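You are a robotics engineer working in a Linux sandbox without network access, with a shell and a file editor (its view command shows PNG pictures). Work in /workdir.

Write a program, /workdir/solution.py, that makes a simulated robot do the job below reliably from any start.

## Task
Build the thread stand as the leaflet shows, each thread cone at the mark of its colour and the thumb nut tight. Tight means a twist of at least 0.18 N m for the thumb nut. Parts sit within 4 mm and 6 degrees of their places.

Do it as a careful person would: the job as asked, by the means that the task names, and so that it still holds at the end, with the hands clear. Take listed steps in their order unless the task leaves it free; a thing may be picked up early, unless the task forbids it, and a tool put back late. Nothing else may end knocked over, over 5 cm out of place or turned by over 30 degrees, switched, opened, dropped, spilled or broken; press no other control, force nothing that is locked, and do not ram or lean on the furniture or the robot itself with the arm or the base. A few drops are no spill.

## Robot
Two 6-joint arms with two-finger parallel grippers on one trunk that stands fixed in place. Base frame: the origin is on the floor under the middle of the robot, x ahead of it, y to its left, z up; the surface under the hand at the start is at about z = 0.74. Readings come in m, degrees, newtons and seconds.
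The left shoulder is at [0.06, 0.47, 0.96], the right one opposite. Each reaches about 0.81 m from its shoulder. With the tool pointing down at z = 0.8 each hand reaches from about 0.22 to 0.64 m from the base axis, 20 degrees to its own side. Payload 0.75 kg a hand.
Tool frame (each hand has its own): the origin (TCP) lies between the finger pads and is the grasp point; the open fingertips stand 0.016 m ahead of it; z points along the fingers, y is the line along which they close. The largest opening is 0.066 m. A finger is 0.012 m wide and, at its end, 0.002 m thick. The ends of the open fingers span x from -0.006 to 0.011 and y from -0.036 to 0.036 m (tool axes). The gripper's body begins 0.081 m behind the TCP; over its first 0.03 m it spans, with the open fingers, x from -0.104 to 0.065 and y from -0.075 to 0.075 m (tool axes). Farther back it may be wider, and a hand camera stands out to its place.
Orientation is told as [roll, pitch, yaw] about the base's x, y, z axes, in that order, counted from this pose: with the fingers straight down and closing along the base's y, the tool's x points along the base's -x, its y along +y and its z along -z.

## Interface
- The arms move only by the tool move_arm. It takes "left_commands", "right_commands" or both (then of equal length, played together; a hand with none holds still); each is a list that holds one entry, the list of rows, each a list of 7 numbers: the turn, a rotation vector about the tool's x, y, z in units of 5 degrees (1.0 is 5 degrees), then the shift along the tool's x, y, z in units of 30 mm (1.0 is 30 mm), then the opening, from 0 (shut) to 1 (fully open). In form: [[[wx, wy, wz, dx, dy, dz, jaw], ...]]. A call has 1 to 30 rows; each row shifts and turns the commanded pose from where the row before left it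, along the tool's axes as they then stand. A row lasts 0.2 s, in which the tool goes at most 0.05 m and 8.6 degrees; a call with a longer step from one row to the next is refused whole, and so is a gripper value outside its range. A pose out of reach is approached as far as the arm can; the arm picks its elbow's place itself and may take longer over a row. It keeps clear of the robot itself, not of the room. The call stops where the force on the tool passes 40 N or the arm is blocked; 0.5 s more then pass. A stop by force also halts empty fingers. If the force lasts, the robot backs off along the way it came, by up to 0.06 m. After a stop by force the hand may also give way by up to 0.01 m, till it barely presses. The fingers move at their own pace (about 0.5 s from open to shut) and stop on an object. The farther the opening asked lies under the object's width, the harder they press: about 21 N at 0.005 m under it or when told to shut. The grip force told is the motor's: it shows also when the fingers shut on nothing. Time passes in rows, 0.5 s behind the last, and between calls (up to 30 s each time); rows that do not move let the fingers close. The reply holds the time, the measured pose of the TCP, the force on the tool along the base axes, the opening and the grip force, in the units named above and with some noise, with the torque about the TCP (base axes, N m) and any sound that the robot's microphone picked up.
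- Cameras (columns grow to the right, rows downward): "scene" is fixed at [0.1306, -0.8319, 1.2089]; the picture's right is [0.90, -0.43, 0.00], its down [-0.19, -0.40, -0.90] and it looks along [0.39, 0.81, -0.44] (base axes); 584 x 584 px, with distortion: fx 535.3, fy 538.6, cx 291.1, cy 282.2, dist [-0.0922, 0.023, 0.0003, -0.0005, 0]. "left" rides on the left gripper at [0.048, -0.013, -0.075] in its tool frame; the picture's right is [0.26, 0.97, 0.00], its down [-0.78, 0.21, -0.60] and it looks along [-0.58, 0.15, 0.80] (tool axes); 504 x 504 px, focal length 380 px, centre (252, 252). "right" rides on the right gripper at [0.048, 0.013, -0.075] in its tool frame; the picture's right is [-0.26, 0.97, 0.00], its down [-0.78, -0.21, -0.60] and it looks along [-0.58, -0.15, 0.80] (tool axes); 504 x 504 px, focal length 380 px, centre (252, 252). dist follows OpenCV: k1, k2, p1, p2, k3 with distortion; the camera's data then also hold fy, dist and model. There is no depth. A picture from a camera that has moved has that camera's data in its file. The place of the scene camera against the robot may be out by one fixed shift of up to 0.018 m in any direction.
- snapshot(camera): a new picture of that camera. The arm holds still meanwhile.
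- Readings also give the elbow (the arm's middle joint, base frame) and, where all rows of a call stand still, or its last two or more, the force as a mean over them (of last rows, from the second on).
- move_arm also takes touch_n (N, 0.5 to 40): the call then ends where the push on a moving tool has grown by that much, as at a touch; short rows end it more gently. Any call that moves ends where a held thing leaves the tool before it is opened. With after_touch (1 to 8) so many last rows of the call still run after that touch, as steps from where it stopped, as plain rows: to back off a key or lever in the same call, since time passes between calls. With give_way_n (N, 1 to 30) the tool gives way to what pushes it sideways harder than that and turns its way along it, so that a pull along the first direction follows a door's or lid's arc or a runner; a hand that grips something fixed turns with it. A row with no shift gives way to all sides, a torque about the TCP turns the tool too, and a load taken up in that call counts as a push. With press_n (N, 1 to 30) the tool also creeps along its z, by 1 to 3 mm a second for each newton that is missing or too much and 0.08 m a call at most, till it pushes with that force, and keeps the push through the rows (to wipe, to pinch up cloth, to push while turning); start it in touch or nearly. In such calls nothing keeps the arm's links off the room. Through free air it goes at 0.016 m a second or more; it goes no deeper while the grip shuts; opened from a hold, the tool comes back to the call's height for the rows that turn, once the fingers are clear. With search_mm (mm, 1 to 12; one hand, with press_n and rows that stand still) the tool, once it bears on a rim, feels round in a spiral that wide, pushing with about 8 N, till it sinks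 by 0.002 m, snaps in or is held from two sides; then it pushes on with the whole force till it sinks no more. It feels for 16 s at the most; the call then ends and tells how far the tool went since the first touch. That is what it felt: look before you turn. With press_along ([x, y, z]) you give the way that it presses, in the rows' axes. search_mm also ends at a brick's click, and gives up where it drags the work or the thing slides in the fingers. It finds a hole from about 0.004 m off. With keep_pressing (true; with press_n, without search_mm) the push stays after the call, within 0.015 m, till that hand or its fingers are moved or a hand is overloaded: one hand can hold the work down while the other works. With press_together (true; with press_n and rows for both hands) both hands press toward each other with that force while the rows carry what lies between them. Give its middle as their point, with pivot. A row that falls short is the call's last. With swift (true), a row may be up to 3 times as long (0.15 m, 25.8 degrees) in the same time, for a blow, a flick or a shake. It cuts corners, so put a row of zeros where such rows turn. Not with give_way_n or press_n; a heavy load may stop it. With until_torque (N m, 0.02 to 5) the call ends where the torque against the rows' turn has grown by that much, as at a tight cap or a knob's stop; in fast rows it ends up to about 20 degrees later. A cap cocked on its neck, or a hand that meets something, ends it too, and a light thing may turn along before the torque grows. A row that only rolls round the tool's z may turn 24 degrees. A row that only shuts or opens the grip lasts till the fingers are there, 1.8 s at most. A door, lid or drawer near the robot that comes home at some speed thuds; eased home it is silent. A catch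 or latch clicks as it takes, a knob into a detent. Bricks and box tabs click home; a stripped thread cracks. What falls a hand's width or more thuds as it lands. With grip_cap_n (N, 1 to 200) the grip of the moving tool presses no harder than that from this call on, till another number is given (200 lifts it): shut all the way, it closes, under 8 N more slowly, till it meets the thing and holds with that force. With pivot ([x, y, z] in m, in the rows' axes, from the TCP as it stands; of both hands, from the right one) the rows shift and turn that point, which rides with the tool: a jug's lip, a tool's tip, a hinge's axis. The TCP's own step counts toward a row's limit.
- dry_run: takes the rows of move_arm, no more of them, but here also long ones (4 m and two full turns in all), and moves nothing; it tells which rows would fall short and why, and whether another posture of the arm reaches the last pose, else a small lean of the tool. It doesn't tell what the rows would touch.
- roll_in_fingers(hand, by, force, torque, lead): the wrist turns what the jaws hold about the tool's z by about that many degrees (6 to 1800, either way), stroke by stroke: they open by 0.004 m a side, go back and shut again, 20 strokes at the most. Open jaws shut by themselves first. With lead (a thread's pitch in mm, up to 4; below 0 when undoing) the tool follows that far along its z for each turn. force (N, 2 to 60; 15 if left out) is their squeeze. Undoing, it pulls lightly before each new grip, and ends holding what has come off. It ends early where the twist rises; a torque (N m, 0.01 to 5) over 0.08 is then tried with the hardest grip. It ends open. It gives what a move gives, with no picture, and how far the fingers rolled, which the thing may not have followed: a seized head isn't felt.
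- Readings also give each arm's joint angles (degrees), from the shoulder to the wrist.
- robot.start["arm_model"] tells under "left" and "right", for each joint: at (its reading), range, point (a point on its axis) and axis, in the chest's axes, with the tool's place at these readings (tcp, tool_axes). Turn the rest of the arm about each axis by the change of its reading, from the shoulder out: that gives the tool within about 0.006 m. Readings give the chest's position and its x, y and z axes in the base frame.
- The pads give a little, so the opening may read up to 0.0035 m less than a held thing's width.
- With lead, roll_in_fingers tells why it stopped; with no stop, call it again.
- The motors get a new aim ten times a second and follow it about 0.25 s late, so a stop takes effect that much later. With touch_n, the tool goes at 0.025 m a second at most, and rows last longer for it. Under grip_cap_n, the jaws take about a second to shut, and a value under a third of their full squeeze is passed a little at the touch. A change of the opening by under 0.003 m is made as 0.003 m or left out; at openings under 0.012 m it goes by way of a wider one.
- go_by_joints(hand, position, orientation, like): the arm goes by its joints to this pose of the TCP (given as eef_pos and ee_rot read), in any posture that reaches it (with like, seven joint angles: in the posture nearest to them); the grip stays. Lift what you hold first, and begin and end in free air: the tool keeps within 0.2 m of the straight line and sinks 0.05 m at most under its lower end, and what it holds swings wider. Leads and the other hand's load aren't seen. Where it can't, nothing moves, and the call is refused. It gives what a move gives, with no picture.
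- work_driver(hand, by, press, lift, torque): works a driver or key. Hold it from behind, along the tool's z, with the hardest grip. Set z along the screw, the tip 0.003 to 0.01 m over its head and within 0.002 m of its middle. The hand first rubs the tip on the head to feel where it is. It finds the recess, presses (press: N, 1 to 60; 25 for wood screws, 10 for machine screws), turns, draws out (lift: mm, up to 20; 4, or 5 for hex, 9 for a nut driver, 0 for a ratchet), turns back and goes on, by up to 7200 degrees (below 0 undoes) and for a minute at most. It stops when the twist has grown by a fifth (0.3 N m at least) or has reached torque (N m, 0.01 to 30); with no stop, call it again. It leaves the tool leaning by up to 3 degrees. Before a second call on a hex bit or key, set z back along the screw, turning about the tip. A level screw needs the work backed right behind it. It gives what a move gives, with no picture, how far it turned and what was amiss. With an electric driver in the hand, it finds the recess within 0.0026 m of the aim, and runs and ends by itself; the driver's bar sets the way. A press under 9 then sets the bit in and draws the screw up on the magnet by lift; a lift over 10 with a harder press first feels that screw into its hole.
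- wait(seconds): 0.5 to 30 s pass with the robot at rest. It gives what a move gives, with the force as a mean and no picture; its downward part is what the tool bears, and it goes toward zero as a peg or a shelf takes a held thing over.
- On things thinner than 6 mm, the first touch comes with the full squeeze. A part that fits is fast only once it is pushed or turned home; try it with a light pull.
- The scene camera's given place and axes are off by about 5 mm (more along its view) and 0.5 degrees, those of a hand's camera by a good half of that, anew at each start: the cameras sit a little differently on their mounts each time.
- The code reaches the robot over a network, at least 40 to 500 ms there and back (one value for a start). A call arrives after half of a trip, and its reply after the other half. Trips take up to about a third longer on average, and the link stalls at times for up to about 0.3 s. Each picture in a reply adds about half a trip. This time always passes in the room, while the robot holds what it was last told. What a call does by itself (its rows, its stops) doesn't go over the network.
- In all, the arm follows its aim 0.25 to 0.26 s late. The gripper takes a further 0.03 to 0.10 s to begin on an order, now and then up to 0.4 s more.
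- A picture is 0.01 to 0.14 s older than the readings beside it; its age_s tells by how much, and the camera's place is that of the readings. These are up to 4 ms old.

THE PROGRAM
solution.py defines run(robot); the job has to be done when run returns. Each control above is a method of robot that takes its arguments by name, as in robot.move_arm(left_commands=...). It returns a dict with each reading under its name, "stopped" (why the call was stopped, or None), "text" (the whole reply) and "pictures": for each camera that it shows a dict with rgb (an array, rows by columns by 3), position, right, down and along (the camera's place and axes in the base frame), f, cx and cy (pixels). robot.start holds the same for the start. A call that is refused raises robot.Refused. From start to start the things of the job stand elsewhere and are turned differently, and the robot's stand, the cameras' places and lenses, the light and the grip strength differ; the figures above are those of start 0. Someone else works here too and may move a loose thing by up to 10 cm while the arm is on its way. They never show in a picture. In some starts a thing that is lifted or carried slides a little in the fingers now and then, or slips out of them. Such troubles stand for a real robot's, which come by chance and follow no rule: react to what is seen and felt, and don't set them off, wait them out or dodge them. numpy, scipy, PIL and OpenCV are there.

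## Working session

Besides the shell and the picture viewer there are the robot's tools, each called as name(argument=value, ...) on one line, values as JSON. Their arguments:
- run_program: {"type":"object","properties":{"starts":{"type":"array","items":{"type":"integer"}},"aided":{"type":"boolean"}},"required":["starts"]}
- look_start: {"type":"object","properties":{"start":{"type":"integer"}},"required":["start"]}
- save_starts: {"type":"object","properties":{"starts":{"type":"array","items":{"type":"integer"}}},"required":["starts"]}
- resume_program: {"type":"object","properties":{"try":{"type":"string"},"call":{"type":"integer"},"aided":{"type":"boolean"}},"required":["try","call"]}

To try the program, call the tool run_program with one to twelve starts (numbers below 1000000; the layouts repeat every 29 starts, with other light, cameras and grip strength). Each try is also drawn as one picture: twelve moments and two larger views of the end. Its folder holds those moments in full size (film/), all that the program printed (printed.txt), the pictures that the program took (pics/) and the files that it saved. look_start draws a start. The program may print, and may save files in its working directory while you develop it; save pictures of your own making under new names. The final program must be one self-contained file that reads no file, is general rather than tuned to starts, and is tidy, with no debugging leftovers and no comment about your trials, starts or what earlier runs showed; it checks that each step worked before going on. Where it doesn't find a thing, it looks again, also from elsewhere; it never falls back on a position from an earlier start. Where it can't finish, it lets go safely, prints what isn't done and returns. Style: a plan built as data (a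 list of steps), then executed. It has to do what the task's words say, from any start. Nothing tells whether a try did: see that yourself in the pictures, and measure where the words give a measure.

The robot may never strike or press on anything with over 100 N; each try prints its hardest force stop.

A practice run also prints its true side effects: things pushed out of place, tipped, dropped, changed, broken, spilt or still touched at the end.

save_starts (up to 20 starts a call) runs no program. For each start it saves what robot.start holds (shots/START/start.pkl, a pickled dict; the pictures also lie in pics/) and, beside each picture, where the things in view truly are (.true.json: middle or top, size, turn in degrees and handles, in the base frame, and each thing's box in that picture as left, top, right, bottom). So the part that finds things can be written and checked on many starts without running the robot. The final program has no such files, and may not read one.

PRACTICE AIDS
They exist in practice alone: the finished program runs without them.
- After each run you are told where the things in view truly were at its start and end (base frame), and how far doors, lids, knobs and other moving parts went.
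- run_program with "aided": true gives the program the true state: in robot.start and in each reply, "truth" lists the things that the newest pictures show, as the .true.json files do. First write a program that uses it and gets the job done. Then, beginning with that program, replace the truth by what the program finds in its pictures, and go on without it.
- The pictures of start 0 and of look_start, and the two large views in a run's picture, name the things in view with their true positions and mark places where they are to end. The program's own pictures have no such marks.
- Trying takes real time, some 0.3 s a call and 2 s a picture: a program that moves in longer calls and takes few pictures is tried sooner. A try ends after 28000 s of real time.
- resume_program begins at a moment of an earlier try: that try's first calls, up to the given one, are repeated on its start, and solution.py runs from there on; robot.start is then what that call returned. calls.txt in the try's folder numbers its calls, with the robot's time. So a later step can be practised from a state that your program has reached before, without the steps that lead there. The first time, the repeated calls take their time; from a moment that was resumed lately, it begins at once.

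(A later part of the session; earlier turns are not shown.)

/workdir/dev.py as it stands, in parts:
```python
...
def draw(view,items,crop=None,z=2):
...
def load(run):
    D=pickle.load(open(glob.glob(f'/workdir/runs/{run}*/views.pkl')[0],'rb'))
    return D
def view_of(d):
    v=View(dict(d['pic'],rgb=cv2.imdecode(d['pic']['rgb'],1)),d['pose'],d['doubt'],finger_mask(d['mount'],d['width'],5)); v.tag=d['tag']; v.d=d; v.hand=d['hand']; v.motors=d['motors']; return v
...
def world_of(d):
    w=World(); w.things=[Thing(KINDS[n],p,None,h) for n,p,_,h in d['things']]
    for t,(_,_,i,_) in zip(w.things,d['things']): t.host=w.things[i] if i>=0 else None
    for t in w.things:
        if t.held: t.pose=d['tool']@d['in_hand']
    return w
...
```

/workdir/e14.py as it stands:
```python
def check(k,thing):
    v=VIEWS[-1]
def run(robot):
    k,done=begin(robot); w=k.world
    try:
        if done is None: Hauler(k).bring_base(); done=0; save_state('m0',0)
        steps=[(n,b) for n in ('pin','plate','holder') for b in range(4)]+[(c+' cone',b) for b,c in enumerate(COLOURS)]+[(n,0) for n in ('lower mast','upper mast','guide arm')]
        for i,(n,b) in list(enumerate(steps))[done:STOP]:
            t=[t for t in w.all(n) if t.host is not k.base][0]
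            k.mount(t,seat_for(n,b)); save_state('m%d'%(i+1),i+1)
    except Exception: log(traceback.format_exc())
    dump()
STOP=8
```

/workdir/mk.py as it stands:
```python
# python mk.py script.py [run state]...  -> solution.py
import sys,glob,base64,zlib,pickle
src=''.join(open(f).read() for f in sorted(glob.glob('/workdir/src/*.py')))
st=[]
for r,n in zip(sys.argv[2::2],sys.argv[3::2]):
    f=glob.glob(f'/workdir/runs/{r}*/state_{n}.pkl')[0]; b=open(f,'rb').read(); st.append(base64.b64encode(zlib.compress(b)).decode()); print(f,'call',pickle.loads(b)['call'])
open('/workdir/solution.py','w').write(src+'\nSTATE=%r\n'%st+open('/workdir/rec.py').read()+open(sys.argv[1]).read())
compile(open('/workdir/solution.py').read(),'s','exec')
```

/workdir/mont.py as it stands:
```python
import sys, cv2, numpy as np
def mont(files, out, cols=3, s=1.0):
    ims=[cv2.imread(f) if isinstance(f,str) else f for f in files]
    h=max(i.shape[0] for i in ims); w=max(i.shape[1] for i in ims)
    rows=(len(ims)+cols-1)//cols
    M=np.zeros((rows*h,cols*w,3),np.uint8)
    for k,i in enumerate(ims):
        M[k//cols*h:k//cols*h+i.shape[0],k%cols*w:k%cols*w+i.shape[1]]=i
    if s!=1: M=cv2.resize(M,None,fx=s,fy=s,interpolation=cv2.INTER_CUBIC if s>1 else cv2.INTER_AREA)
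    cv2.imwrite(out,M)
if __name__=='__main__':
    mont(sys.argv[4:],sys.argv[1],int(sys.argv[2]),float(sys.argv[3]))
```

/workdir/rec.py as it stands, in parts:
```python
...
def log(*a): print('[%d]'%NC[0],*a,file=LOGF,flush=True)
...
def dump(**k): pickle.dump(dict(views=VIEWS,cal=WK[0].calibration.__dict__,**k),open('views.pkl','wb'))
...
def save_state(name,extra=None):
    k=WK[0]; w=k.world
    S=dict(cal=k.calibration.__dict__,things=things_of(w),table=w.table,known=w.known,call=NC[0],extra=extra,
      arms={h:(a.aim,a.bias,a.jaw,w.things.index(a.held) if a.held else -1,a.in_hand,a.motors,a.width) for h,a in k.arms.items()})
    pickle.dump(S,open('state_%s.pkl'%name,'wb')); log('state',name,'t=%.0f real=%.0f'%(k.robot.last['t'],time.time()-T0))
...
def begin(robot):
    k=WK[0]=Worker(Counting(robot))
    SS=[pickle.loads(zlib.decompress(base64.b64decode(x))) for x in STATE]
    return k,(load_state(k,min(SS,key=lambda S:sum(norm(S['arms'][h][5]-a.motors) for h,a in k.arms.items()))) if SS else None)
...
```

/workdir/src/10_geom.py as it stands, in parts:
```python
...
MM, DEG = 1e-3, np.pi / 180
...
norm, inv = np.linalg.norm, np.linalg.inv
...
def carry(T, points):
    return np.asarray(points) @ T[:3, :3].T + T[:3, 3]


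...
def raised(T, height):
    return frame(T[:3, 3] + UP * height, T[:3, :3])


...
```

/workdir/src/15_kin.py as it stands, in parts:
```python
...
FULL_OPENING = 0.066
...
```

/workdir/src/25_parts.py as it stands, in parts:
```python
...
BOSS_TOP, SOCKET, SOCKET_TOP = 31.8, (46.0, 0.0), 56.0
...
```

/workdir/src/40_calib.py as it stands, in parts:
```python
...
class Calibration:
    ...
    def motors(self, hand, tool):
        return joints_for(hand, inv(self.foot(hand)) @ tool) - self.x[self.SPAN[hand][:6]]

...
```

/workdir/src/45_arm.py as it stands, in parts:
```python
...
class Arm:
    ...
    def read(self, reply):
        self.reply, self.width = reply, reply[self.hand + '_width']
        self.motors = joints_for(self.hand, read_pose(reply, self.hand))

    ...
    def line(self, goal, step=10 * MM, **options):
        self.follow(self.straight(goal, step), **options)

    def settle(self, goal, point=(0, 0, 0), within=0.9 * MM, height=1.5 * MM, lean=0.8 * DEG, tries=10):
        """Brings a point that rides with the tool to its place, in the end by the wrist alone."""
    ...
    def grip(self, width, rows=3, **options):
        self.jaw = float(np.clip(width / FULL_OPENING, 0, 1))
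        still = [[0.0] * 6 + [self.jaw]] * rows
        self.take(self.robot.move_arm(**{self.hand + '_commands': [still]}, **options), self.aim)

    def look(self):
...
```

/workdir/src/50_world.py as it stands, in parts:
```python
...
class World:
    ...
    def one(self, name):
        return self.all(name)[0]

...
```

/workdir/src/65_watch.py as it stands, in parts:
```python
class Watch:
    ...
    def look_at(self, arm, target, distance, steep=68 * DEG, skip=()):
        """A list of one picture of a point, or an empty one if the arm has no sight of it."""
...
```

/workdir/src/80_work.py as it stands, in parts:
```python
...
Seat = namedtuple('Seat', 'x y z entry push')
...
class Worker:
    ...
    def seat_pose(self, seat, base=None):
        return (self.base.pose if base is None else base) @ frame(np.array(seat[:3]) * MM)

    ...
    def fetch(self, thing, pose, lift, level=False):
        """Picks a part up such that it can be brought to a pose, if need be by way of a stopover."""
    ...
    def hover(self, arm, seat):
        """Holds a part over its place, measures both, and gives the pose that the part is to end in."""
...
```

```bash
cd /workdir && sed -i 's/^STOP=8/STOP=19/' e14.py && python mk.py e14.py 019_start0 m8
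cat > lg.sh <<'EOF'
#!/bin/bash
# lg.sh [run] [grep -v pattern]
d=$(ls -d runs/${1:-}* | tail -1); echo $d; grep -v "${2:-line short\|settle [1-5] \|both}" $d/dev.txt | sed 's/ sd \[.*//; s/  */ /g; s/\[ /[/g' | cut -c1-${3:-150}
EOF
chmod +x lg.sh
```

```text
/workdir/runs/019_start0/state_m8.pkl call 352
```

resume_program(try="019_start0", call=352)

```text
start 0: the program ran to its end; ended at 1197 s after 265 calls; force stops 0; side effects: none; picture: runs/020_start0/film.png
truly, at the start (base frame, m): thread stand base middle [0.404, 0.038, 0.768], turned -89.0 degrees; spool pin middle [0.5, -0.165, 0.796], turned -90.0 degrees; spool plate middle [0.313, -0.411, 0.744], turned 128.0 degrees; cone holder middle [0.342, 0.342, 0.759], turned -32.0 degrees; blue thread cone middle [0.432, 0.348, 0.795], turned -121.0 degrees; spool pin middle [0.5, -0.2, 0.796], turned -90.0 degrees; spool plate middle [0.336, -0.177, 0.744], turned -97.0 degrees; cone holder middle [0.276, 0.436, 0.759], turned -101.0 degrees; orange thread cone middle [0.668, 0.305, 0.795], turned 2.0 degrees; spool pin middle [0.5, -0.235, 0.796], turned -90.0 degrees; spool plate middle [0.328, -0.287, 0.744], turned 110.0 degrees; cone holder middle [0.501, 0.436, 0.759], turned 113.0 degrees; red thread cone middle [0.452, 0.25, 0.795], turned -112.0 degrees; spool pin middle [0.5, -0.27, 0.796], turned -90.0 degrees; spool plate middle [0.687, -0.333, 0.744], turned -16.0 degrees; cone holder middle [0.252, 0.374, 0.759], turned 54.0 degrees
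truly, at the end (base frame, m): thread stand base middle [0.289, -0.023, 0.768], turned -86.0 degrees; spool plate middle [0.28, -0.06, 0.776], turned 177.0 degrees; blue thread cone middle [0.27, 0.088, 0.836], turned -163.0 degrees; spool plate middle [0.275, 0.014, 0.776], turned -51.0 degrees; orange thread cone middle [0.274, 0.014, 0.836], turned -24.0 degrees; spool plate middle [0.285, -0.134, 0.776], turned 142.0 degrees; red thread cone middle [0.28, -0.061, 0.836], turned -154.0 degrees; spool plate middle [0.27, 0.088, 0.776], turned 17.0 degrees; green thread cone middle [0.285, -0.136, 0.836], turned -124.0 degrees; lower mast middle [0.334, -0.02, 0.82], turned 4.0 degrees; upper mast middle [0.333, -0.02, 0.914], turned 4.0 degrees; thread guide middle [0.306, -0.022, 0.955], turned -86.0 degrees; thumb nut middle [0.441, -0.396, 0.747], turned -153.0 degrees; leaflet middle [0.636, 0.033, 0.873], turned -89.0 degrees; pin block middle [0.498, -0.263, 0.754], turned -90.0 degrees
```

```bash
cd /workdir && ./lg.sh
```

```text
runs/020_start0
[352] pick holder left tilt 0 side 0 [283.7 435.1 740. ] q [-8.9 11.1 147. -0.1 22. 6.4]
[355] fit holder v0 True sup 0.88 n 79 [0.5 0.2 -0.2 0. -0.1 0.1]
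[360] width 27.5 in hand [1.5 -0. 25.4]
[362] held v1 True sup 0.69 n 50 [0. -0.1 -0.5 0.4 -0. 0. ]
[362] fit base v1 True sup 0.90 n 586 [0.4 0.6 0.1 0. 0. -0.1]
[370] press 5 short [-0.2 -0.6 0.3 -0. 0.2 0.2] after [-0.2 -0.5 0.3 0.1 0.2 0.1]
[374] state m9 t=762 real=283
[374] pick holder left tilt 0 side 0 [508.3 432.5 740. ] q [-4.8 36.9 94.8 0. 48.3 -4.7]
[376] fit holder v3 True sup 0.83 n 74 [0.8 -0.2 -0.3 0. -0.1 0.2]
[383] width 26.7 in hand [1.8 0. 24.9]
[385] held v4 True sup 0.82 n 55 [0. -0.1 0.1 0.1 -0.2 0. ]
[385] fit base v4 True sup 0.86 n 452 [-0. 0.6 0.7 -0.1 0.5 0. ]
[391] press 5 short [0.4 -0.3 1. -0. 0.1 -0.1] after [-0.2 0.8 1. 0.2 0.3 0. ]
[395] state m10 t=799 real=311
[395] pick holder left tilt 0 side 0 [348.2 340.7 740. ] q [-24.2 20.5 128. 0. 31.6 5.3]
[397] fit holder v6 True sup 0.86 n 79 [0.5 -0.1 -0.1 -0. -0.1 -0.5]
[403] width 26.7 in hand [1.3 -0. 24.1]
[405] held v7 True sup 0.84 n 56 [0.1 -0.1 0.6 0. -0. -0. ]
[405] fit base v7 True sup 0.72 n 422 [-0.2 -0.6 -1.4 0.1 -0.6 0. ]
[411] press 5 short [-0.9 1.2 -0.4 0.4 0.2 -0.1] after [-1. 1.9 -1. 0.5 0.3 -0.1]
[415] state m11 t=838 real=348
[415] pick holder left tilt 20 side 0 [258.3 374.2 740. ] q [-19.7 19.2 135.3 -9.5 44.8 168.1]
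[418] fit holder v9 True sup 0.89 n 91 [1. -1.2 0. -0. 0. -0.2]
[423] width 27.5 in hand [8.6 -0. 23.4]
[426] held v10 True sup 0.77 n 58 [-0.4 -0. -0.1 -0.5 0.2 0.4]
[426] fit base v10 True sup 0.95 n 196 [0.1 -0.5 1. -0.2 0.1 0.2]
[431] press 5 short [-0. -0.4 0.8 -0.1 -0.2 -0.3] after [-0.3 1.5 -3.1 0. -0.3 -0.4]
[435] state m12 t=884 real=391
[435] pick blue cone left tilt 0 side 0 [439. 345. 739.9] q [-18.2 21.8 106.8 -0.1 51.5 -3.1]
[437] fit blue cone v12 True sup 0.58 n 100 [0.2 -0.1 0.5 0. -0. -0.6]
[442] width 39.3 in hand [3. -0.1 90.3]
[444] held v13 False sup 0.25 n 37 [0.1 -0. 0. 0.1 -0.1 0. ]
[444] fit base v13 True sup 0.93 n 419 [0. 0.4 0.2 0.1 0. -0.2]
[452] press 5 short [-0.9 0.2 0.1 0.1 0.1 -0. ] after [-0.5 0.1 -0.1 0. 0. 0.1]
[456] state m13 t=921 real=422
[456] pick orange cone left tilt 28 side 0 [673.8 298.9 740.3] q [-10.7 51.2 57.2 -20.3 49.7 44.4]
[459] fit orange cone v15 True sup 0.72 n 98 [1. 0.1 -0.5 0. -0. -0.3]
[469] width 40.8 in hand [40.5 -0.1 80.3]
[472] held v16 False sup 0.23 n 35 [0.9 -0.4 -0.4 0.3 0.1 -0.3]
[472] fit base v16 True sup 0.90 n 230 [0.3 -0.3 -0.6 -0.1 -0.1 0. ]
[481] press 5 short [0.7 0.2 -0.3 -0. 0.4 -0. ] after [0.4 0.2 -0.4 -0. 0.4 -0.3]
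[485] state m14 t=974 real=463
[485] pick red cone left tilt 10 side 0 [456.9 247.4 740.1] q [-29.2 25. 101.7 -0.2 43.3 0.8]
[487] fit red cone v18 True sup 0.79 n 130 [0.9 -0.2 0.2 -0. -0.1 0. ]
[492] width 40.8 in hand [15.1 -0.1 89.4]
[494] held v19 True sup 0.55 n 91 [0.4 0.3 0. -0.4 0.2 0.2]
[494] fit base v19 True sup 0.94 n 309 [-0. -0.1 0.2 0.1 -0.2 0. ]
[502] press 5 short [0.4 -1. -0.3 -0. -0.2 0. ] after [0.1 -0. -0.1 0.2 -0.1 0. ]
[506] state m15 t=1011 real=494
[506] pick green cone left tilt 28 side 0 [607.5 379.5 739.8] q [-8.5 33.1 92. -5.3 27. 9.1]
[508] fit green cone v21 True sup 0.90 n 121 [-1. 0.4 0.5 0.1 0. -1.6]
[513] width 41.3 in hand [41. 0.3 80. ]
[515] held v22 True sup 0.66 n 101 [-1.3 -1.4 -0.3 0.6 -0.6 -0.7]
[515] fit base v22 False sup 1.00 n 9 [0.3 0.3 -0.2 0. 0.1 -0.1]
[521] settle 6 calls miss 0.3 [-0.5 -0.2 0.9 -0. -0.3 0.1]
[525] press 5 short [1. 0.1 0. -0.2 -0. -0.1] after [0.8 1.1 -1.2 -0.2 0.2 -0.1]
[529] state m16 t=1051 real=530
[529] pick lower mast right tilt 0 side 0 [497.3 -359.8 745.4] q [14.2 26.1 90.4 -0.2 63.7 14.9]
[532] fit rack v24 True sup 0.74 n 311 [-1.6 -0.3 0.2 0.2 0.1 0.4]
[537] width 20.3 in hand [1.5 -0.2 123.3]
[540] held v25 True sup 0.88 n 136 [-0.4 -0.1 -0.7 0.1 -0.3 -0.1]
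[540] fit base v25 True sup 0.62 n 270 [0. -0.1 0.3 0.3 0.3 0.2]
[546] press 8 short [0.8 -1. 0.5 -0. -0.1 -0.2] after [0.9 -0.7 0.4 0.1 -0.1 -0.2]
[550] state m17 t=1092 real=568
[550] pick upper mast right tilt 0 side 0 [496.5 -315.1 745.3] q [19.5 28.9 87.2 -0. 64.2 19.7]
[552] fit rack v27 True sup 0.72 n 236 [-0.5 -0.1 -0.3 0.1 0.1 -0.3]
[558] width 11.0 in hand [1.2 0.6 116.9]
[560] held v28 True sup 0.82 n 98 [-0.3 0.3 -0.1 -0.3 0. -0.4]
[560] fit base v28 True sup 0.69 n 396 [-0. 0.2 0.6 -0.2 -0.3 -0.2]
[566] settle 6 calls miss 0.8 [-0.1 -0.6 0.2 0.7 0. 0. ]
[587] settle 10 calls miss 0.7 [0. -0.1 -1.9 -0.3 0.1 0. ]
[591] press 8 short [0.9 -0.2 2.1 0. -0.2 -0.1] after [1.1 0.3 1.8 0. -0.3 -0.1]
[595] state m18 t=1151 real=632
[595] pick guide arm left tilt 20 side 270 [449.9 530.6 740. ] q [2. 24.3 122.7 37.5 22.4 -76.7]
[598] fit guide arm v30 True sup 0.95 n 233 [-0.1 0.2 0. 0.2 0.1 -0. ]
[604] width 23.0 in hand [10.1 -0. 27.9]
[607] held v31 True sup 0.78 n 116 [-0.3 -0.2 0.1 -0. 0. 0. ]
[607] fit base v31 True sup 0.81 n 293 [-1. -1.1 -1.8 -0.2 0.4 0.6]
[613] press 6 short [-0.6 -0.2 -1.9 -0.3 0.8 0.3] after [-0.9 -0.1 -2.1 -0.3 0.8 0.2]
[617] state m19 t=1196 real=669
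```

View /workdir/runs/020_start0/film.png

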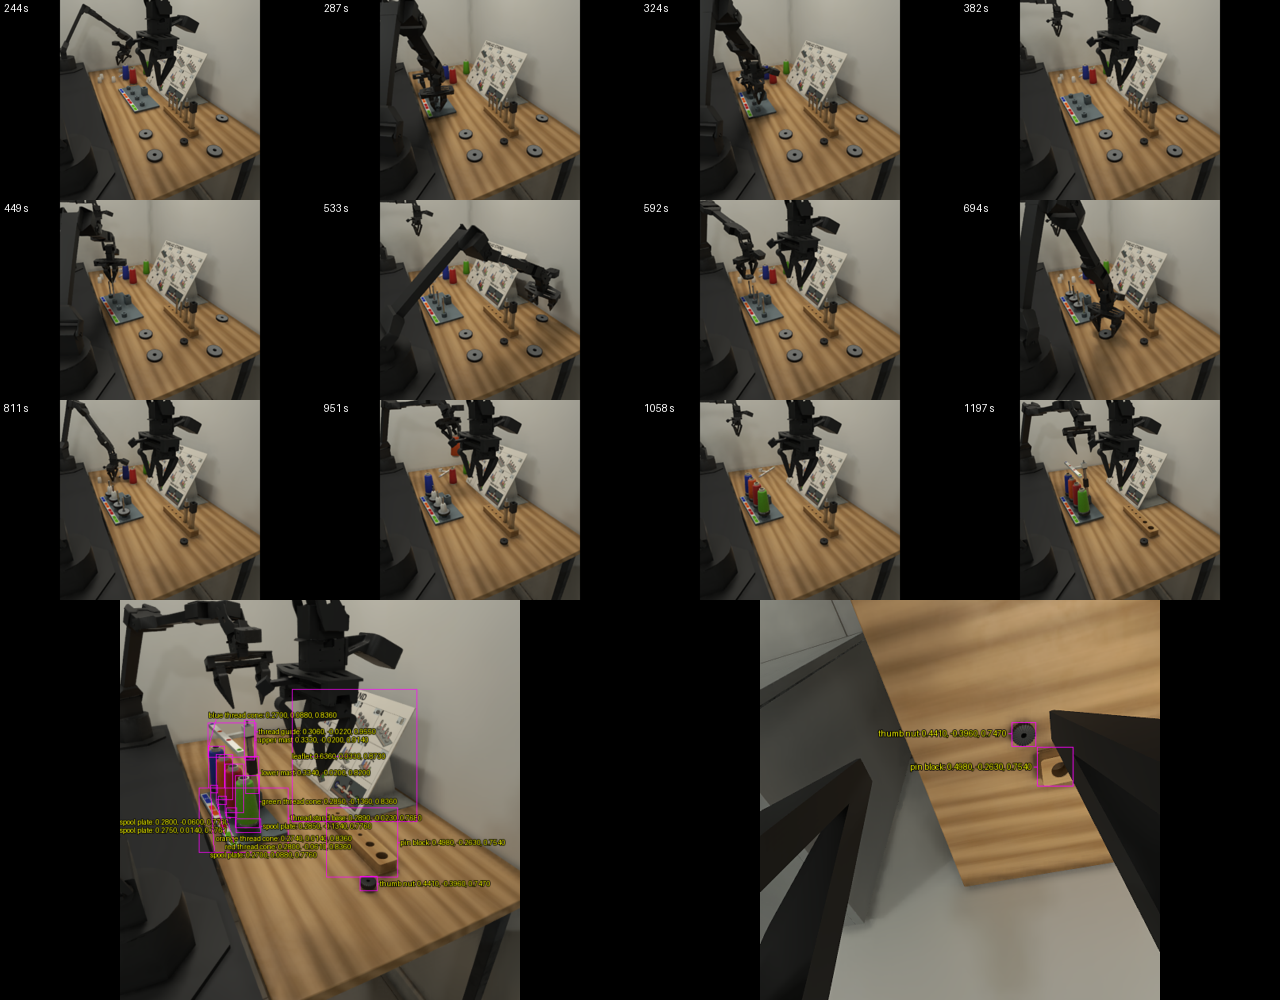

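```bash
cd /workdir && sed -n '/^\[560\] held\|held v28/,$p' runs/020_start0/dev.txt | sed 's/ sd \[.*//; s/  */ /g' | cut -c1-120 | head -24
```

```text
[560] held v28 True sup 0.82 n 98 [-0.3 0.3 -0.1 -0.3 0. -0.4]
[560] fit base v28 True sup 0.69 n 396 [-0. 0.2 0.6 -0.2 -0.3 -0.2]
[566] settle 6 calls miss 0.8 [-0.1 -0.6 0.2 0.7 0. 0. ]
[567] line short [ 0.5 -0.9 -4.3 -0.2 0.3 -0.1] F [ 8. 14.5 6.5]
[568] line short [ 0.7 -0.7 -4.8 -0.4 0.4 -0.1] F [ -9. -13.7 -5.2]
[570] settle 2 calls miss 0.3 [ 0.7 0.2 -0.1 -0.1 0.2 -0.1]
[571] line short [-0.8 -0.5 -6.8 -0.4 0.3 0.1] F [ 7.4 12. 9.3]
[572] line short [-0.6 0. -1.4 -0. 0. 0.1] F [ -8.7 -13. -5.8]
[575] settle 3 calls miss 0.1 [-0.9 -0.4 -1.5 0.2 -0.4 -0. ]
[576] line short [-1.5 -1.1 -6.9 -0.8 0.8 0.1] F [ 6.8 11.2 8.7]
[577] line short [-1. -0.8 -2. -0.2 0.4 0.1] F [ -7.6 -13.4 -5.9]
[587] settle 10 calls miss 0.7 [ 0. -0.1 -1.9 -0.3 0.1 0. ]
[588] line short [-0.9 -0.5 4. 0.2 -0. 0.2] F [ 9.9 14.8 2.4]
[589] line short [ 0.8 -0.7 2. 0.1 -0.2 0.1] F [ 7.7 13.7 3.3]
[591] press 8 short [ 0.9 -0.2 2.1 0. -0.2 -0.1] after [ 1.1 0.3 1.8 0. -0.3 -0.1]
[593] line short [ 0. 0.7 -0.8 -0.3 0.2 0.1] F [ -7.4 -13.9 -5.1]
[595] state m18 t=1151 real=632
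[595] pick guide arm left tilt 20 side 270 [449.9 530.6 740. ] q [ 2. 24.3 122.7 37.5 22.4 -76.7]
[598] fit guide arm v30 True sup 0.95 n 233 [-0.1 0.2 0. 0.2 0.1 -0. ]
[599] settle 1 calls miss 0.8 [ 0.1 0.8 -2.9 0.1 0.1 0.4]
[600] line short [ 1.7 0. 0.8 0.1 -0.4 -0.1] F [-1.6 -1.3 3.1]
[602] settle 2 calls miss 1.2 [ 0.1 -1.2 -0. -0.2 0. 0.1]
[604] line short [ 0.6 0.4 1.4 0.2 -0.2 0.2] F [ 0.5 -0.6 -6.2]
[604] width 23.0 in hand [10.1 -0. 27.9]
```

```bash
cd /workdir && cat > e15.py <<'EOF'
def short(r): return ' | '.join(l for l in r['text'].split('\n') if not l.startswith(('left_','chest','right_elbow','right_joint')))
def run(robot):
    k,done=begin(robot); w=k.world; R=k.robot
    try:
        nut=w.one('thumb nut'); seat=Seat(*SOCKET,226,240,3)
        arm=k.fetch(nut,k.seat_pose(seat),.04,level=True)
        pose=k.hover(arm,seat); foot,back=arm.in_hand[:3,3],inv(arm.in_hand)
        over=raised(pose,.017); arm.settle(over@back,foot); arm.look(); save_state('nut',pose)
        for d in (3,6,9):
            arm.line(raised(over,-d*MM)@back,1.5*MM,free=False); log('foot',(carry(arm.pose,foot)-pose[:3,3])/MM)
        arm.look()
        for i in range(4):
            r=R.roll_in_fingers(hand=arm.hand,by=720,force=15,torque=.25,lead=1.0); arm.read(r)
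            log(short(r)); log('foot',(carry(arm.pose,foot)-pose[:3,3])/MM,arm.q/DEG); arm.look()
    except Exception: log(traceback.format_exc())
    dump()
EOF
python mk.py e15.py 020_start0 m19
```

```text
/workdir/runs/020_start0/state_m19.pkl call 617
```

resume_program(try="020_start0", call=617)

```text
start 0: the program ran to its end; ended at 1272 s after 29 calls; force stops 0; side effects: none; picture: runs/021_start0/film.png
truly, at the start (base frame, m): thread stand base middle [0.404, 0.038, 0.768], turned -89.0 degrees; spool pin middle [0.5, -0.165, 0.796], turned -90.0 degrees; spool plate middle [0.313, -0.411, 0.744], turned 128.0 degrees; cone holder middle [0.342, 0.342, 0.759], turned -32.0 degrees; blue thread cone middle [0.432, 0.348, 0.795], turned -121.0 degrees; spool pin middle [0.5, -0.2, 0.796], turned -90.0 degrees; spool plate middle [0.336, -0.177, 0.744], turned -97.0 degrees; cone holder middle [0.276, 0.436, 0.759], turned -101.0 degrees; orange thread cone middle [0.668, 0.305, 0.795], turned 2.0 degrees; spool pin middle [0.5, -0.235, 0.796], turned -90.0 degrees; spool plate middle [0.328, -0.287, 0.744], turned 110.0 degrees; cone holder middle [0.501, 0.436, 0.759], turned 113.0 degrees; red thread cone middle [0.452, 0.25, 0.795], turned -112.0 degrees; spool pin middle [0.5, -0.27, 0.796], turned -90.0 degrees; spool plate middle [0.687, -0.333, 0.744], turned -16.0 degrees; cone holder middle [0.252, 0.374, 0.759], turned 54.0 degrees
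truly, at the end (base frame, m): thread stand base middle [0.289, -0.023, 0.768], turned -86.0 degrees; spool plate middle [0.28, -0.06, 0.776], turned 177.0 degrees; blue thread cone middle [0.27, 0.088, 0.836], turned -163.0 degrees; spool plate middle [0.275, 0.014, 0.776], turned -51.0 degrees; orange thread cone middle [0.274, 0.014, 0.836], turned -24.0 degrees; spool plate middle [0.285, -0.134, 0.776], turned 142.0 degrees; red thread cone middle [0.28, -0.061, 0.836], turned -154.0 degrees; spool plate middle [0.27, 0.088, 0.776], turned 17.0 degrees; green thread cone middle [0.285, -0.136, 0.836], turned -124.0 degrees; lower mast middle [0.334, -0.019, 0.82], turned 4.0 degrees; upper mast middle [0.333, -0.02, 0.914], turned 4.0 degrees; thread guide middle [0.306, -0.022, 0.955], turned -86.0 degrees; thumb nut middle [0.332, -0.02, 0.98], turned 95.0 degrees; leaflet middle [0.636, 0.033, 0.873], turned -89.0 degrees; pin block middle [0.498, -0.263, 0.754], turned -90.0 degrees
```

```bash
cd /workdir && ./lg.sh "" xxx 600
```

```text
runs/021_start0
[617] pick thumb nut right tilt 0 side 0 [436.3 -400.5 739.9] q [10.5 29. 112.9 0. 38.1 -4.6]
[620] fit thumb nut v0 True sup 0.64 n 51 [0.6 0.4 -0.2 0. -0. 0.8]
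[621] settle 1 calls miss 1.5 [1. -1.1 -2.2 0.1 0.1 -0.5]
[622] line short [0.6 -0.7 -0.5 0. -0.1 0.2] F [-6. -0.6 2.6]
[626] settle 4 calls miss 0.9 [0.5 -0.7 0.7 -0.1 -0.2 -0. ]
[628] line short [-0.8 -0.6 0.9 -0.1 0.1 -0.2] F [0.1 1. -4.9]
[628] width 28.3 in hand [-0.3 -0. 17.3]
[630] held v1 True sup 0.65 n 38 [-0.6 0. 1.5 0.1 0.7 -0. ]
[630] fit base v1 True sup 0.62 n 346 [1. 1.2 1.1 0.3 -0.6 -0.6]
[633] settle 3 calls miss 0.4 [-0.2 0.3 0.5 0.4 -0.2 -0.1]
[634] state nut t=1226 real=379
[635] line short [-0. -0.2 0.1 0.3 -0.2 -0.2] F [9.1 14.6 4.1]
[635] foot [-0. 0.1 13.9]
[636] line short [-0.1 -0.1 -0.8 0.2 -0.1 -0.2] F [9.6 15.7 3.9]
[636] foot [0.1 0. 11.8]
[637] line short [-0.6 0.4 -0.6 0.1 0.2 -0.2] F [8.8 16. 3. ]
[637] foot [0.7 -0.5 8.6]
[639] STOPPED roll_in_fingers the force on the tool changed by as much as was asked; the commanded pose is now the measured one
[639] t: 1263.5 | right_eef_pos: [0.3289, -0.0187, 1.0164] | right_ee_rot: [2.0, 0.0, -38.5] | right_force: [-4.7, -7.9, -4.7] | right_torque: [0.08, -0.05, 0.04] | right_width: 0.066 | right_grasp_force: 0.1 | stopped: the force on the tool changed by as much as was asked; the commanded pose is now the measured one | fingers rolled: 190.0 | strokes: 2
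[639] foot [-3.2 -3.7 29.2] [58.4 35.7 45.6 0.6 98.3 99.2]
[641] STOPPED roll_in_fingers the jaws are shut, and hold nothing
[641] t: 1267.6 | right_eef_pos: [0.3293, -0.0169, 1.0158] | right_ee_rot: [2.5, 0.2, -38.6] | right_force: [5.4, 9.5, 4.1] | right_mean force: [6.12, 10.97, 3.6] | right_torque: [-0.07, -0.03, -0.07] | right_width: 0.0 | right_grasp_force: 14.0 | fingers rolled: 0.0 | strokes: 0 | stopped: the jaws are shut, and hold nothing
[641] foot [-2.7 -1.7 28.5] [58.4 35.6 45.8 0.7 97.6 99.3]
[643] STOPPED roll_in_fingers the jaws are shut, and hold nothing
[643] t: 1269.8 | right_eef_pos: [0.3293, -0.0171, 1.0158] | right_ee_rot: [2.5, 0.2, -38.6] | right_force: [5.2, 10.0, 2.9] | right_mean force: [5.33, 10.13, 3.29] | right_torque: [-0.12, -0.02, -0.06] | right_width: 0.0 | right_grasp_force: 13.3 | fingers rolled: 0.0 | strokes: 0 | stopped: the jaws are shut, and hold nothing
[643] foot [-2.7 -1.9 28.5] [58.4 35.6 45.9 0.7 97.6 99.3]
[645] STOPPED roll_in_fingers the jaws are shut, and hold nothing
[645] t: 1272.0 | right_eef_pos: [0.3293, -0.0172, 1.0158] | right_ee_rot: [2.4, 0.2, -38.6] | right_force: [4.3, 7.4, 1.1] | right_mean force: [5.03, 8.94, 2.66] | right_torque: [-0.11, 0.01, -0.09] | right_width: 0.0 | right_grasp_force: 14.3 | fingers rolled: 0.0 | strokes: 0 | stopped: the jaws are shut, and hold nothing
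[645] foot [-2.7 -2. 28.5] [58.3 35.6 45.8 0.7 97.7 99.3]
```

```bash
cd /workdir && python - <<'EOF'
from dev import *
D=load('021_start0'); ims=[]
for i,r in ((0,70),(2,110),(3,110),(4,110)):
    d=D['views'][i]; v=view_of(d); w=world_of(d); n=w.one('thumb nut')
    c=carry(w.one('base').pose,[.046,0,.235]) if i else n.middle
    ims.append(cv2.resize(draw(v,[],(c,r),2),(440,440)))
mont(ims,'v/a.png',4,.8)
EOF
cat runs/021_start0/printed.txt | tail -5; tail -12 runs/021_start0/calls.txt
```

```text
635 1227.1 s move_arm
636 1228.1 s move_arm
637 1229.2 s move_arm
638 1229.3 s snapshot
639 1263.5 s roll_in_fingers
640 1263.6 s snapshot
641 1267.6 s roll_in_fingers
642 1267.6 s snapshot
643 1269.8 s roll_in_fingers
644 1269.8 s snapshot
645 1272.0 s roll_in_fingers
646 1272.0 s snapshot
```

View /workdir/v/a.png

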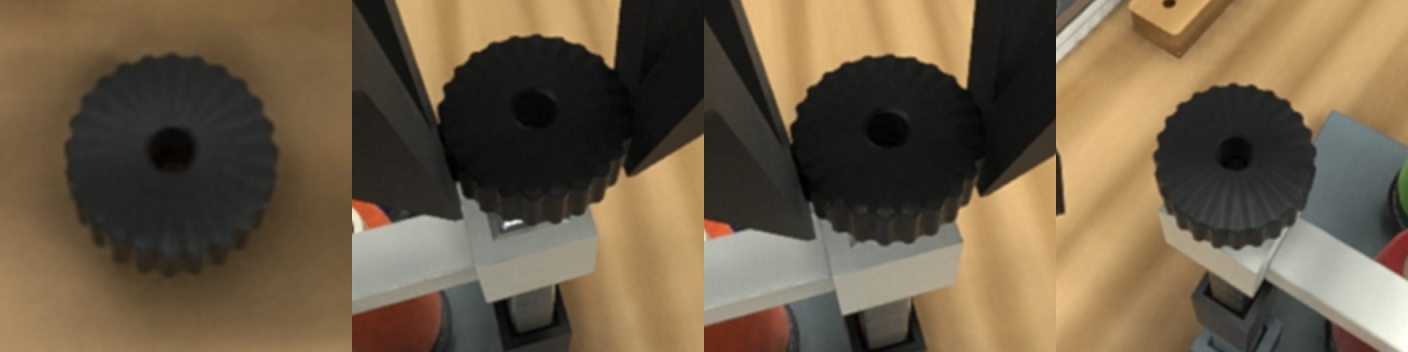

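```bash
cd /workdir && cat > e16.py <<'EOF'
def run(robot):
    k,pose=begin(robot); w=k.world; R=k.robot
    try:
        arm=k.arms['right']; arm.read(robot.start); arm.aim=arm.motors; nut=arm.held; nut.pose=raised(pose,.007); nut.held=False; nut.host=k.base; arm.held=None
        arm.grip(FULL_OPENING); arm.line(raised(arm.pose,.02))
        for st in (15,25):
            k.watch.look_at(arm,nut.middle,.12,st*DEG,[nut,w.one('upper mast'),w.one('guide arm')])
        r=R.snapshot(camera='right')
        for t in r['truth']: log({a:b for a,b in t.items() if a!='box'})
    except Exception: log(traceback.format_exc())
    dump()
EOF
python mk.py e16.py 021_start0 nut
```

```text
/workdir/runs/021_start0/state_nut.pkl call 634
```

resume_program(try="021_start0", call=639, aided=true)

```text
start 0: the program ran to its end; ended at 1280 s after 8 calls; force stops 0; side effects: none; picture: runs/022_start0/film.png
truly, at the start (base frame, m): thread stand base middle [0.404, 0.038, 0.768], turned -89.0 degrees; spool pin middle [0.5, -0.165, 0.796], turned -90.0 degrees; spool plate middle [0.313, -0.411, 0.744], turned 128.0 degrees; cone holder middle [0.342, 0.342, 0.759], turned -32.0 degrees; blue thread cone middle [0.432, 0.348, 0.795], turned -121.0 degrees; spool pin middle [0.5, -0.2, 0.796], turned -90.0 degrees; spool plate middle [0.336, -0.177, 0.744], turned -97.0 degrees; cone holder middle [0.276, 0.436, 0.759], turned -101.0 degrees; orange thread cone middle [0.668, 0.305, 0.795], turned 2.0 degrees; spool pin middle [0.5, -0.235, 0.796], turned -90.0 degrees; spool plate middle [0.328, -0.287, 0.744], turned 110.0 degrees; cone holder middle [0.501, 0.436, 0.759], turned 113.0 degrees; red thread cone middle [0.452, 0.25, 0.795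], turned -112.0 degrees; spool pin middle [0.5, -0.27, 0.796], turned -90.0 degrees; spool plate middle [0.687, -0.333, 0.744], turned -16.0 degrees; cone holder middle [0.252, 0.374, 0.759], turned 54.0 degrees
truly, at the end (base frame, m): thread stand base middle [0.289, -0.023, 0.768], turned -86.0 degrees; spool plate middle [0.28, -0.06, 0.776], turned 177.0 degrees; blue thread cone middle [0.27, 0.088, 0.836], turned -163.0 degrees; spool plate middle [0.275, 0.014, 0.776], turned -51.0 degrees; orange thread cone middle [0.274, 0.014, 0.836], turned -24.0 degrees; spool plate middle [0.285, -0.134, 0.776], turned 142.0 degrees; red thread cone middle [0.28, -0.061, 0.836], turned -154.0 degrees; spool plate middle [0.27, 0.088, 0.776], turned 17.0 degrees; green thread cone middle [0.285, -0.136, 0.836], turned -124.0 degrees; lower mast middle [0.334, -0.019, 0.82], turned 4.0 degrees; upper mast middle [0.333, -0.02, 0.914], turned 4.0 degrees; thread guide middle [0.306, -0.022, 0.955], turned -86.0 degrees; thumb nut middle [0.332, -0.02, 0.98], turned 95.0 degrees; leaflet middle [0.636, 0.033, 0.873], turned -89.0 degrees; pin block middle [0.498, -0.263, 0.754], turned -90.0 degrees
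```

```bash
cd /workdir && ./lg.sh "" xxx 330 | grep -i "mast\|nut\|guide\|runs\|rror"; python - <<'EOF'
from dev import *
D=load('022_start0'); ims=[]
for d in D['views']:
    v=view_of(d); w=world_of(d); c=carry(w.one('base').pose,[.046,0,.225])
    ims.append(draw(v,[],(c,100),2)); ims.append(draw(v,[(t.kind.shape,t.pose) for t in map(w.one,('thumb nut','guide arm','upper mast'))],(c,100),2))
mont(ims,'v/a.png',4,.9)
EOF
```

```text
runs/022_start0
[642] {'name': 'lower mast', 'centre': [0.334, -0.019, 0.82], 'size': [0.021, 0.021, 0.135], 'yaw': 4.0, 'tilt': 0, 'foot_top_z': [0.752, 0.887]}
[642] {'name': 'upper mast', 'centre': [0.333, -0.02, 0.914], 'size': [0.02, 0.02, 0.133], 'yaw': 4.0, 'tilt': 1, 'foot_top_z': [0.847, 0.981]}
[642] {'name': 'thread guide', 'centre': [0.306, -0.022, 0.955], 'size': [0.244, 0.077, 0.022], 'yaw': -86.0, 'tilt': 2, 'foot_top_z': [0.942, 0.968]}
[642] {'name': 'thumb nut', 'centre': [0.332, -0.02, 0.98], 'size': [0.03, 0.03, 0.015], 'yaw': 95.0, 'tilt': 1, 'foot_top_z': [0.973, 0.988]}
```

View /workdir/v/a.png

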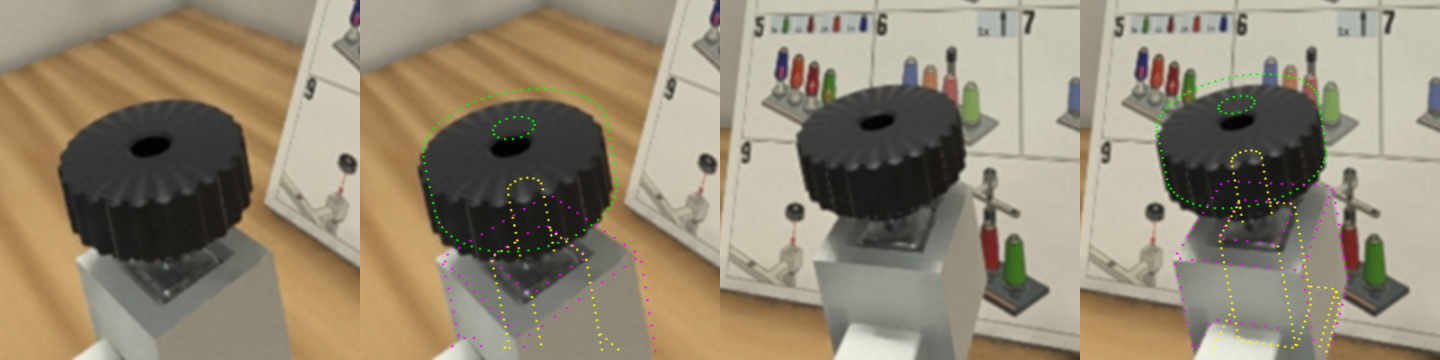

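```bash
cd /workdir && cat > e17.py <<'EOF'
def tr(r,n='thumb nut'):
    return [(t['centre'],t['yaw'],t['tilt']) for t in r.get('truth',[]) if t['name']==n]
def run(robot):
    k,pose=begin(robot); w=k.world; R=k.robot
    try:
        arm=k.arms['right']; foot,back=arm.in_hand[:3,3],inv(arm.in_hand)
        def st(tag,r): arm.read(r); log(tag,'foot',(carry(arm.pose,foot)-pose[:3,3])/MM,'q6 %.1f'%(arm.motors[5]/DEG),'aim %.1f'%(arm.aim[5]/DEG),'T',np.array(r['right_torque'])*100,'F',np.array(r['right_force']),'w %.1f'%(arm.width/MM),tr(r))
        for d in (12,9,7,5):
            arm.line(raised(pose,d*MM)@back,1.5*MM,free=False); st('down',arm.reply)
        def roll(a,jaw,dz=0,step=22.5,**o):
            n=int(np.ceil(abs(a)/step)); r=R.move_arm(right_commands=[[[0,0,a/n/5,0,0,dz/n/30,jaw]]*n+[[0]*6+[jaw]]*2],**o); arm.aim=arm.aim+np.r_[0,0,0,0,0,a*DEG]; 
            if r['stopped']: arm.read(r); arm.aim=arm.motors
            return r
        def jaw(j): return R.move_arm(right_commands=[[[0]*6+[j]]])
        a=120-arm.aim[5]/DEG
        for i in range(14):
            r=roll(a,0,a/360*1.0,until_torque=.2); st('roll',r)
            if r['stopped']: break
            jaw(.038/.066); r=roll(-240,.038/.066); a=240
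            if i%3==0: arm.look()
            jaw(0)
        save_state('seated',pose)
    except Exception: log(traceback.format_exc())
    dump()
EOF
python mk.py e17.py 021_start0 nut
```

```text
/workdir/runs/021_start0/state_nut.pkl call 634
```

resume_program(try="021_start0", call=634, aided=true)

```text
start 0: the program ran to its end; ended at 1316 s after 49 calls; force stops 0; side effects: ts guide is still touched; ts nut is still touched; picture: runs/023_start0/film.png
truly, at the start (base frame, m): thread stand base middle [0.404, 0.038, 0.768], turned -89.0 degrees; spool pin middle [0.5, -0.165, 0.796], turned -90.0 degrees; spool plate middle [0.313, -0.411, 0.744], turned 128.0 degrees; cone holder middle [0.342, 0.342, 0.759], turned -32.0 degrees; blue thread cone middle [0.432, 0.348, 0.795], turned -121.0 degrees; spool pin middle [0.5, -0.2, 0.796], turned -90.0 degrees; spool plate middle [0.336, -0.177, 0.744], turned -97.0 degrees; cone holder middle [0.276, 0.436, 0.759], turned -101.0 degrees; orange thread cone middle [0.668, 0.305, 0.795], turned 2.0 degrees; spool pin middle [0.5, -0.235, 0.796], turned -90.0 degrees; spool plate middle [0.328, -0.287, 0.744], turned 110.0 degrees; cone holder middle [0.501, 0.436, 0.759], turned 113.0 degrees; red thread cone middle [0.452, 0.25, 0.795], turned -112.0 degrees; spool pin middle [0.5, -0.27, 0.796], turned -90.0 degrees; spool plate middle [0.687, -0.333, 0.744], turned -16.0 degrees; cone holder middle [0.252, 0.374, 0.759], turned 54.0 degrees
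truly, at the end (base frame, m): thread stand base middle [0.289, -0.023, 0.768], turned -86.0 degrees; spool plate middle [0.28, -0.06, 0.776], turned 177.0 degrees; blue thread cone middle [0.27, 0.088, 0.836], turned -163.0 degrees; spool plate middle [0.275, 0.014, 0.776], turned -51.0 degrees; orange thread cone middle [0.274, 0.014, 0.836], turned -24.0 degrees; spool plate middle [0.285, -0.134, 0.776], turned 142.0 degrees; red thread cone middle [0.28, -0.061, 0.836], turned -154.0 degrees; spool plate middle [0.27, 0.088, 0.776], turned 17.0 degrees; green thread cone middle [0.285, -0.136, 0.836], turned -124.0 degrees; lower mast middle [0.335, -0.019, 0.82], turned 4.0 degrees; upper mast middle [0.335, -0.017, 0.914], turned 5.0 degrees; thread guide middle [0.308, -0.017, 0.956], turned -88.0 degrees; thumb nut middle [0.335, -0.016, 0.974], turned 116.0 degrees; leaflet middle [0.636, 0.033, 0.873], turned -89.0 degrees; pin block middle [0.498, -0.263, 0.754], turned -90.0 degrees
```

```bash
cd /workdir && ./lg.sh "" "line short" 230
```

```text
runs/023_start0
[635] down foot [0.1 -0. 12.3] q6 -36.5 aim -35.9 T [-14. -1. 8.] F [9.5 14.8 3.7] w 28.3 [([0.334, -0.02, 0.988], -75.0, 1)]
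[636] down foot [0.4 -0.6 11.7] q6 -36.2 aim -35.9 T [0. -11. 0.] F [4.8 7.5 2.2] w 28.3 [([0.335, -0.021, 0.988], -75.0, 1)]
[637] down foot [0.5 0.2 11.6] q6 -36.4 aim -36.2 T [-9. 5. -8.] F [6.1 11.9 8.9] w 28.3 [([0.335, -0.021, 0.988], -75.0, 2)]
[638] down foot [0.6 0.3 11.8] q6 -36.5 aim -36.1 T [-7. 2. 4.] F [-1.1 -0.9 2. ] w 28.3 [([0.335, -0.021, 0.988], -75.0, 2)]
[639] roll foot [-0.3 -1.8 9.7] q6 119.2 aim 120.0 T [6. -11. 9.] F [-6.7 -10.7 -3.6] w 28.3 [([0.333, -0.021, 0.986], 130.0, 1)]
[644] roll foot [1.1 -1.7 8. ] q6 119.2 aim 120.0 T [-17. -7. 11.] F [0.6 1.2 2.8] w 28.3 [([0.335, -0.022, 0.98], -109.0, 1)]
[648] roll foot [0.5 -1.5 5.6] q6 119.2 aim 120.0 T [-5. 0. 10.] F [2.8 5.1 2.7] w 28.3 [([0.335, -0.022, 0.979], 13.0, 1)]
[652] roll foot [0.5 -1.4 5.3] q6 119.4 aim 120.0 T [-24. 5. 9.] F [3.2 6.3 4.9] w 28.3 [([0.335, -0.022, 0.978], 134.0, 1)]
[657] roll foot [0.2 -1.4 4.2] q6 119.3 aim 120.0 T [-21. 7. 11.] F [5. 9.3 6.7] w 28.3 [([0.335, -0.022, 0.978], -105.0, 1)]
[661] roll foot [0.1 -1.5 2.1] q6 119.4 aim 120.0 T [1. -9. 14.] F [-3.2 -5.1 -0.4] w 28.3 [([0.335, -0.022, 0.977], 16.0, 1)]
[665] roll foot [0.8 -1.3 2.4] q6 119.4 aim 120.0 T [-19. 0. 10.] F [2.2 4.9 3.7] w 28.3 [([0.336, -0.023, 0.976], 137.0, 1)]
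[670] roll foot [1.5 -1.3 1.5] q6 119.4 aim 120.0 T [-3. 4. 15.] F [0. 0. 1.7] w 28.3 [([0.336, -0.022, 0.976], -103.0, 1)]
[674] roll foot [0.7 -1.3 -0.1] q6 119.5 aim 120.0 T [10. 8. 10.] F [-1.9 -4.5 -0.3] w 28.3 [([0.335, -0.022, 0.975], 17.0, 1)]
[678] roll foot [-0.3 -0.6 -0.8] q6 119.1 aim 120.0 T [13. -12. 27.] F [-4.5 -7.9 0.3] w 28.3 [([0.335, -0.022, 0.975], 139.0, 1)]
[683] STOPPED move_arm stopped in row 4 (right hand): the torque grew by the amount asked; the commanded pose is now the measured one
[683] roll foot [4.6 -5.6 -3.8] q6 -52.7 aim -52.7 T [11. -4. -14.] F [-5.8 -9.5 0.4] w 24.3 [([0.335, -0.016, 0.974], 116.0, 2)]
[683] state seated t=1316 real=164
```

```bash
cd /workdir && cat > e18.py <<'EOF'
def tr(r,n='thumb nut'):
    return [(t['centre'][2],t['yaw'],t['tilt']) for t in r.get('truth',[]) if t['name'] in (n,'thread guide')]
def run(robot):
    k,pose=begin(robot); w=k.world; R=k.robot
    try:
        arm=k.arms['right']; foot,back=arm.in_hand[:3,3],inv(arm.in_hand); arm.read(robot.start); arm.go_by_joints
        def st(tag,r): arm.read(r); log(tag,'foot',(carry(arm.pose,foot)-pose[:3,3])/MM,'lag %.2f'%((arm.aim[5]-arm.motors[5])/DEG),'aim %.1f'%(arm.aim[5]/DEG),'Tz',r['right_torque'][2],'w %.1f'%(arm.width/MM),tr(r))
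        arm.aim=arm.motors.copy(); arm.aim[5]=120*DEG
        def roll(a,jaw,dz=0,step=22.5,**o):
            n=int(np.ceil(abs(a)/step)); r=R.move_arm(right_commands=[[[0,0,a/n/5,0,0,dz/n/30,jaw]]*n+[[0]*6+[jaw]]*2],**o); arm.aim=arm.aim+np.r_[0,0,0,0,0,a*DEG]; 
            if r['stopped']: arm.read(r); arm.aim=arm.motors
            return r
        def jaw(j): return R.move_arm(right_commands=[[[0]*6+[j]]])
        dz=-6
        for i in range(4):
            jaw(.038/.066); st('back',roll(-120-arm.aim[5]/DEG,.038/.066,dz)); dz=0; st('shut',jaw(0))
            r=roll(240,0,0,step=10,until_torque=.12); st('roll',r)
            if r['stopped']: break
        arm.look()
        for a in [1,1,1,1,1,1,2,2,2,2,4,4,8,8,16]: st('tight',roll(a,0))
        st('relax',roll(-(arm.aim[5]-arm.motors[5])/DEG,0)); st('open',jaw(1))
    except Exception: log(traceback.format_exc())
    dump()
EOF
python mk.py e18.py 021_start0 nut
```

```text
/workdir/runs/021_start0/state_nut.pkl call 634
```

resume_program(try="023_start0", call=678, aided=true)

```text
start 0: the program ran to its end; ended at 1335 s after 22 calls; force stops 0; side effects: none; picture: runs/024_start0/film.png
truly, at the start (base frame, m): thread stand base middle [0.404, 0.038, 0.768], turned -89.0 degrees; spool pin middle [0.5, -0.165, 0.796], turned -90.0 degrees; spool plate middle [0.313, -0.411, 0.744], turned 128.0 degrees; cone holder middle [0.342, 0.342, 0.759], turned -32.0 degrees; blue thread cone middle [0.432, 0.348, 0.795], turned -121.0 degrees; spool pin middle [0.5, -0.2, 0.796], turned -90.0 degrees; spool plate middle [0.336, -0.177, 0.744], turned -97.0 degrees; cone holder middle [0.276, 0.436, 0.759], turned -101.0 degrees; orange thread cone middle [0.668, 0.305, 0.795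], turned 2.0 degrees; spool pin middle [0.5, -0.235, 0.796], turned -90.0 degrees; spool plate middle [0.328, -0.287, 0.744], turned 110.0 degrees; cone holder middle [0.501, 0.436, 0.759], turned 113.0 degrees; red thread cone middle [0.452, 0.25, 0.795], turned -112.0 degrees; spool pin middle [0.5, -0.27, 0.796], turned -90.0 degrees; spool plate middle [0.687, -0.333, 0.744], turned -16.0 degrees; cone holder middle [0.252, 0.374, 0.759], turned 54.0 degrees
truly, at the end (base frame, m): thread stand base middle [0.289, -0.023, 0.768], turned -86.0 degrees; spool plate middle [0.28, -0.06, 0.776], turned 177.0 degrees; blue thread cone middle [0.27, 0.088, 0.836], turned -163.0 degrees; spool plate middle [0.275, 0.014, 0.776], turned -51.0 degrees; orange thread cone middle [0.274, 0.014, 0.836], turned -24.0 degrees; spool plate middle [0.285, -0.134, 0.776], turned 142.0 degrees; red thread cone middle [0.28, -0.061, 0.836], turned -154.0 degrees; spool plate middle [0.27, 0.088, 0.776], turned 17.0 degrees; green thread cone middle [0.285, -0.136, 0.836], turned -124.0 degrees; lower mast middle [0.335, -0.02, 0.82], turned 4.0 degrees; upper mast middle [0.334, -0.02, 0.914], turned 4.0 degrees; thread guide middle [0.307, -0.022, 0.956], turned -87.0 degrees; thumb nut middle [0.333, -0.02, 0.974], turned 103.0 degrees; leaflet middle [0.636, 0.033, 0.873], turned -89.0 degrees; pin block middle [0.498, -0.263, 0.754], turned -90.0 degrees
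```

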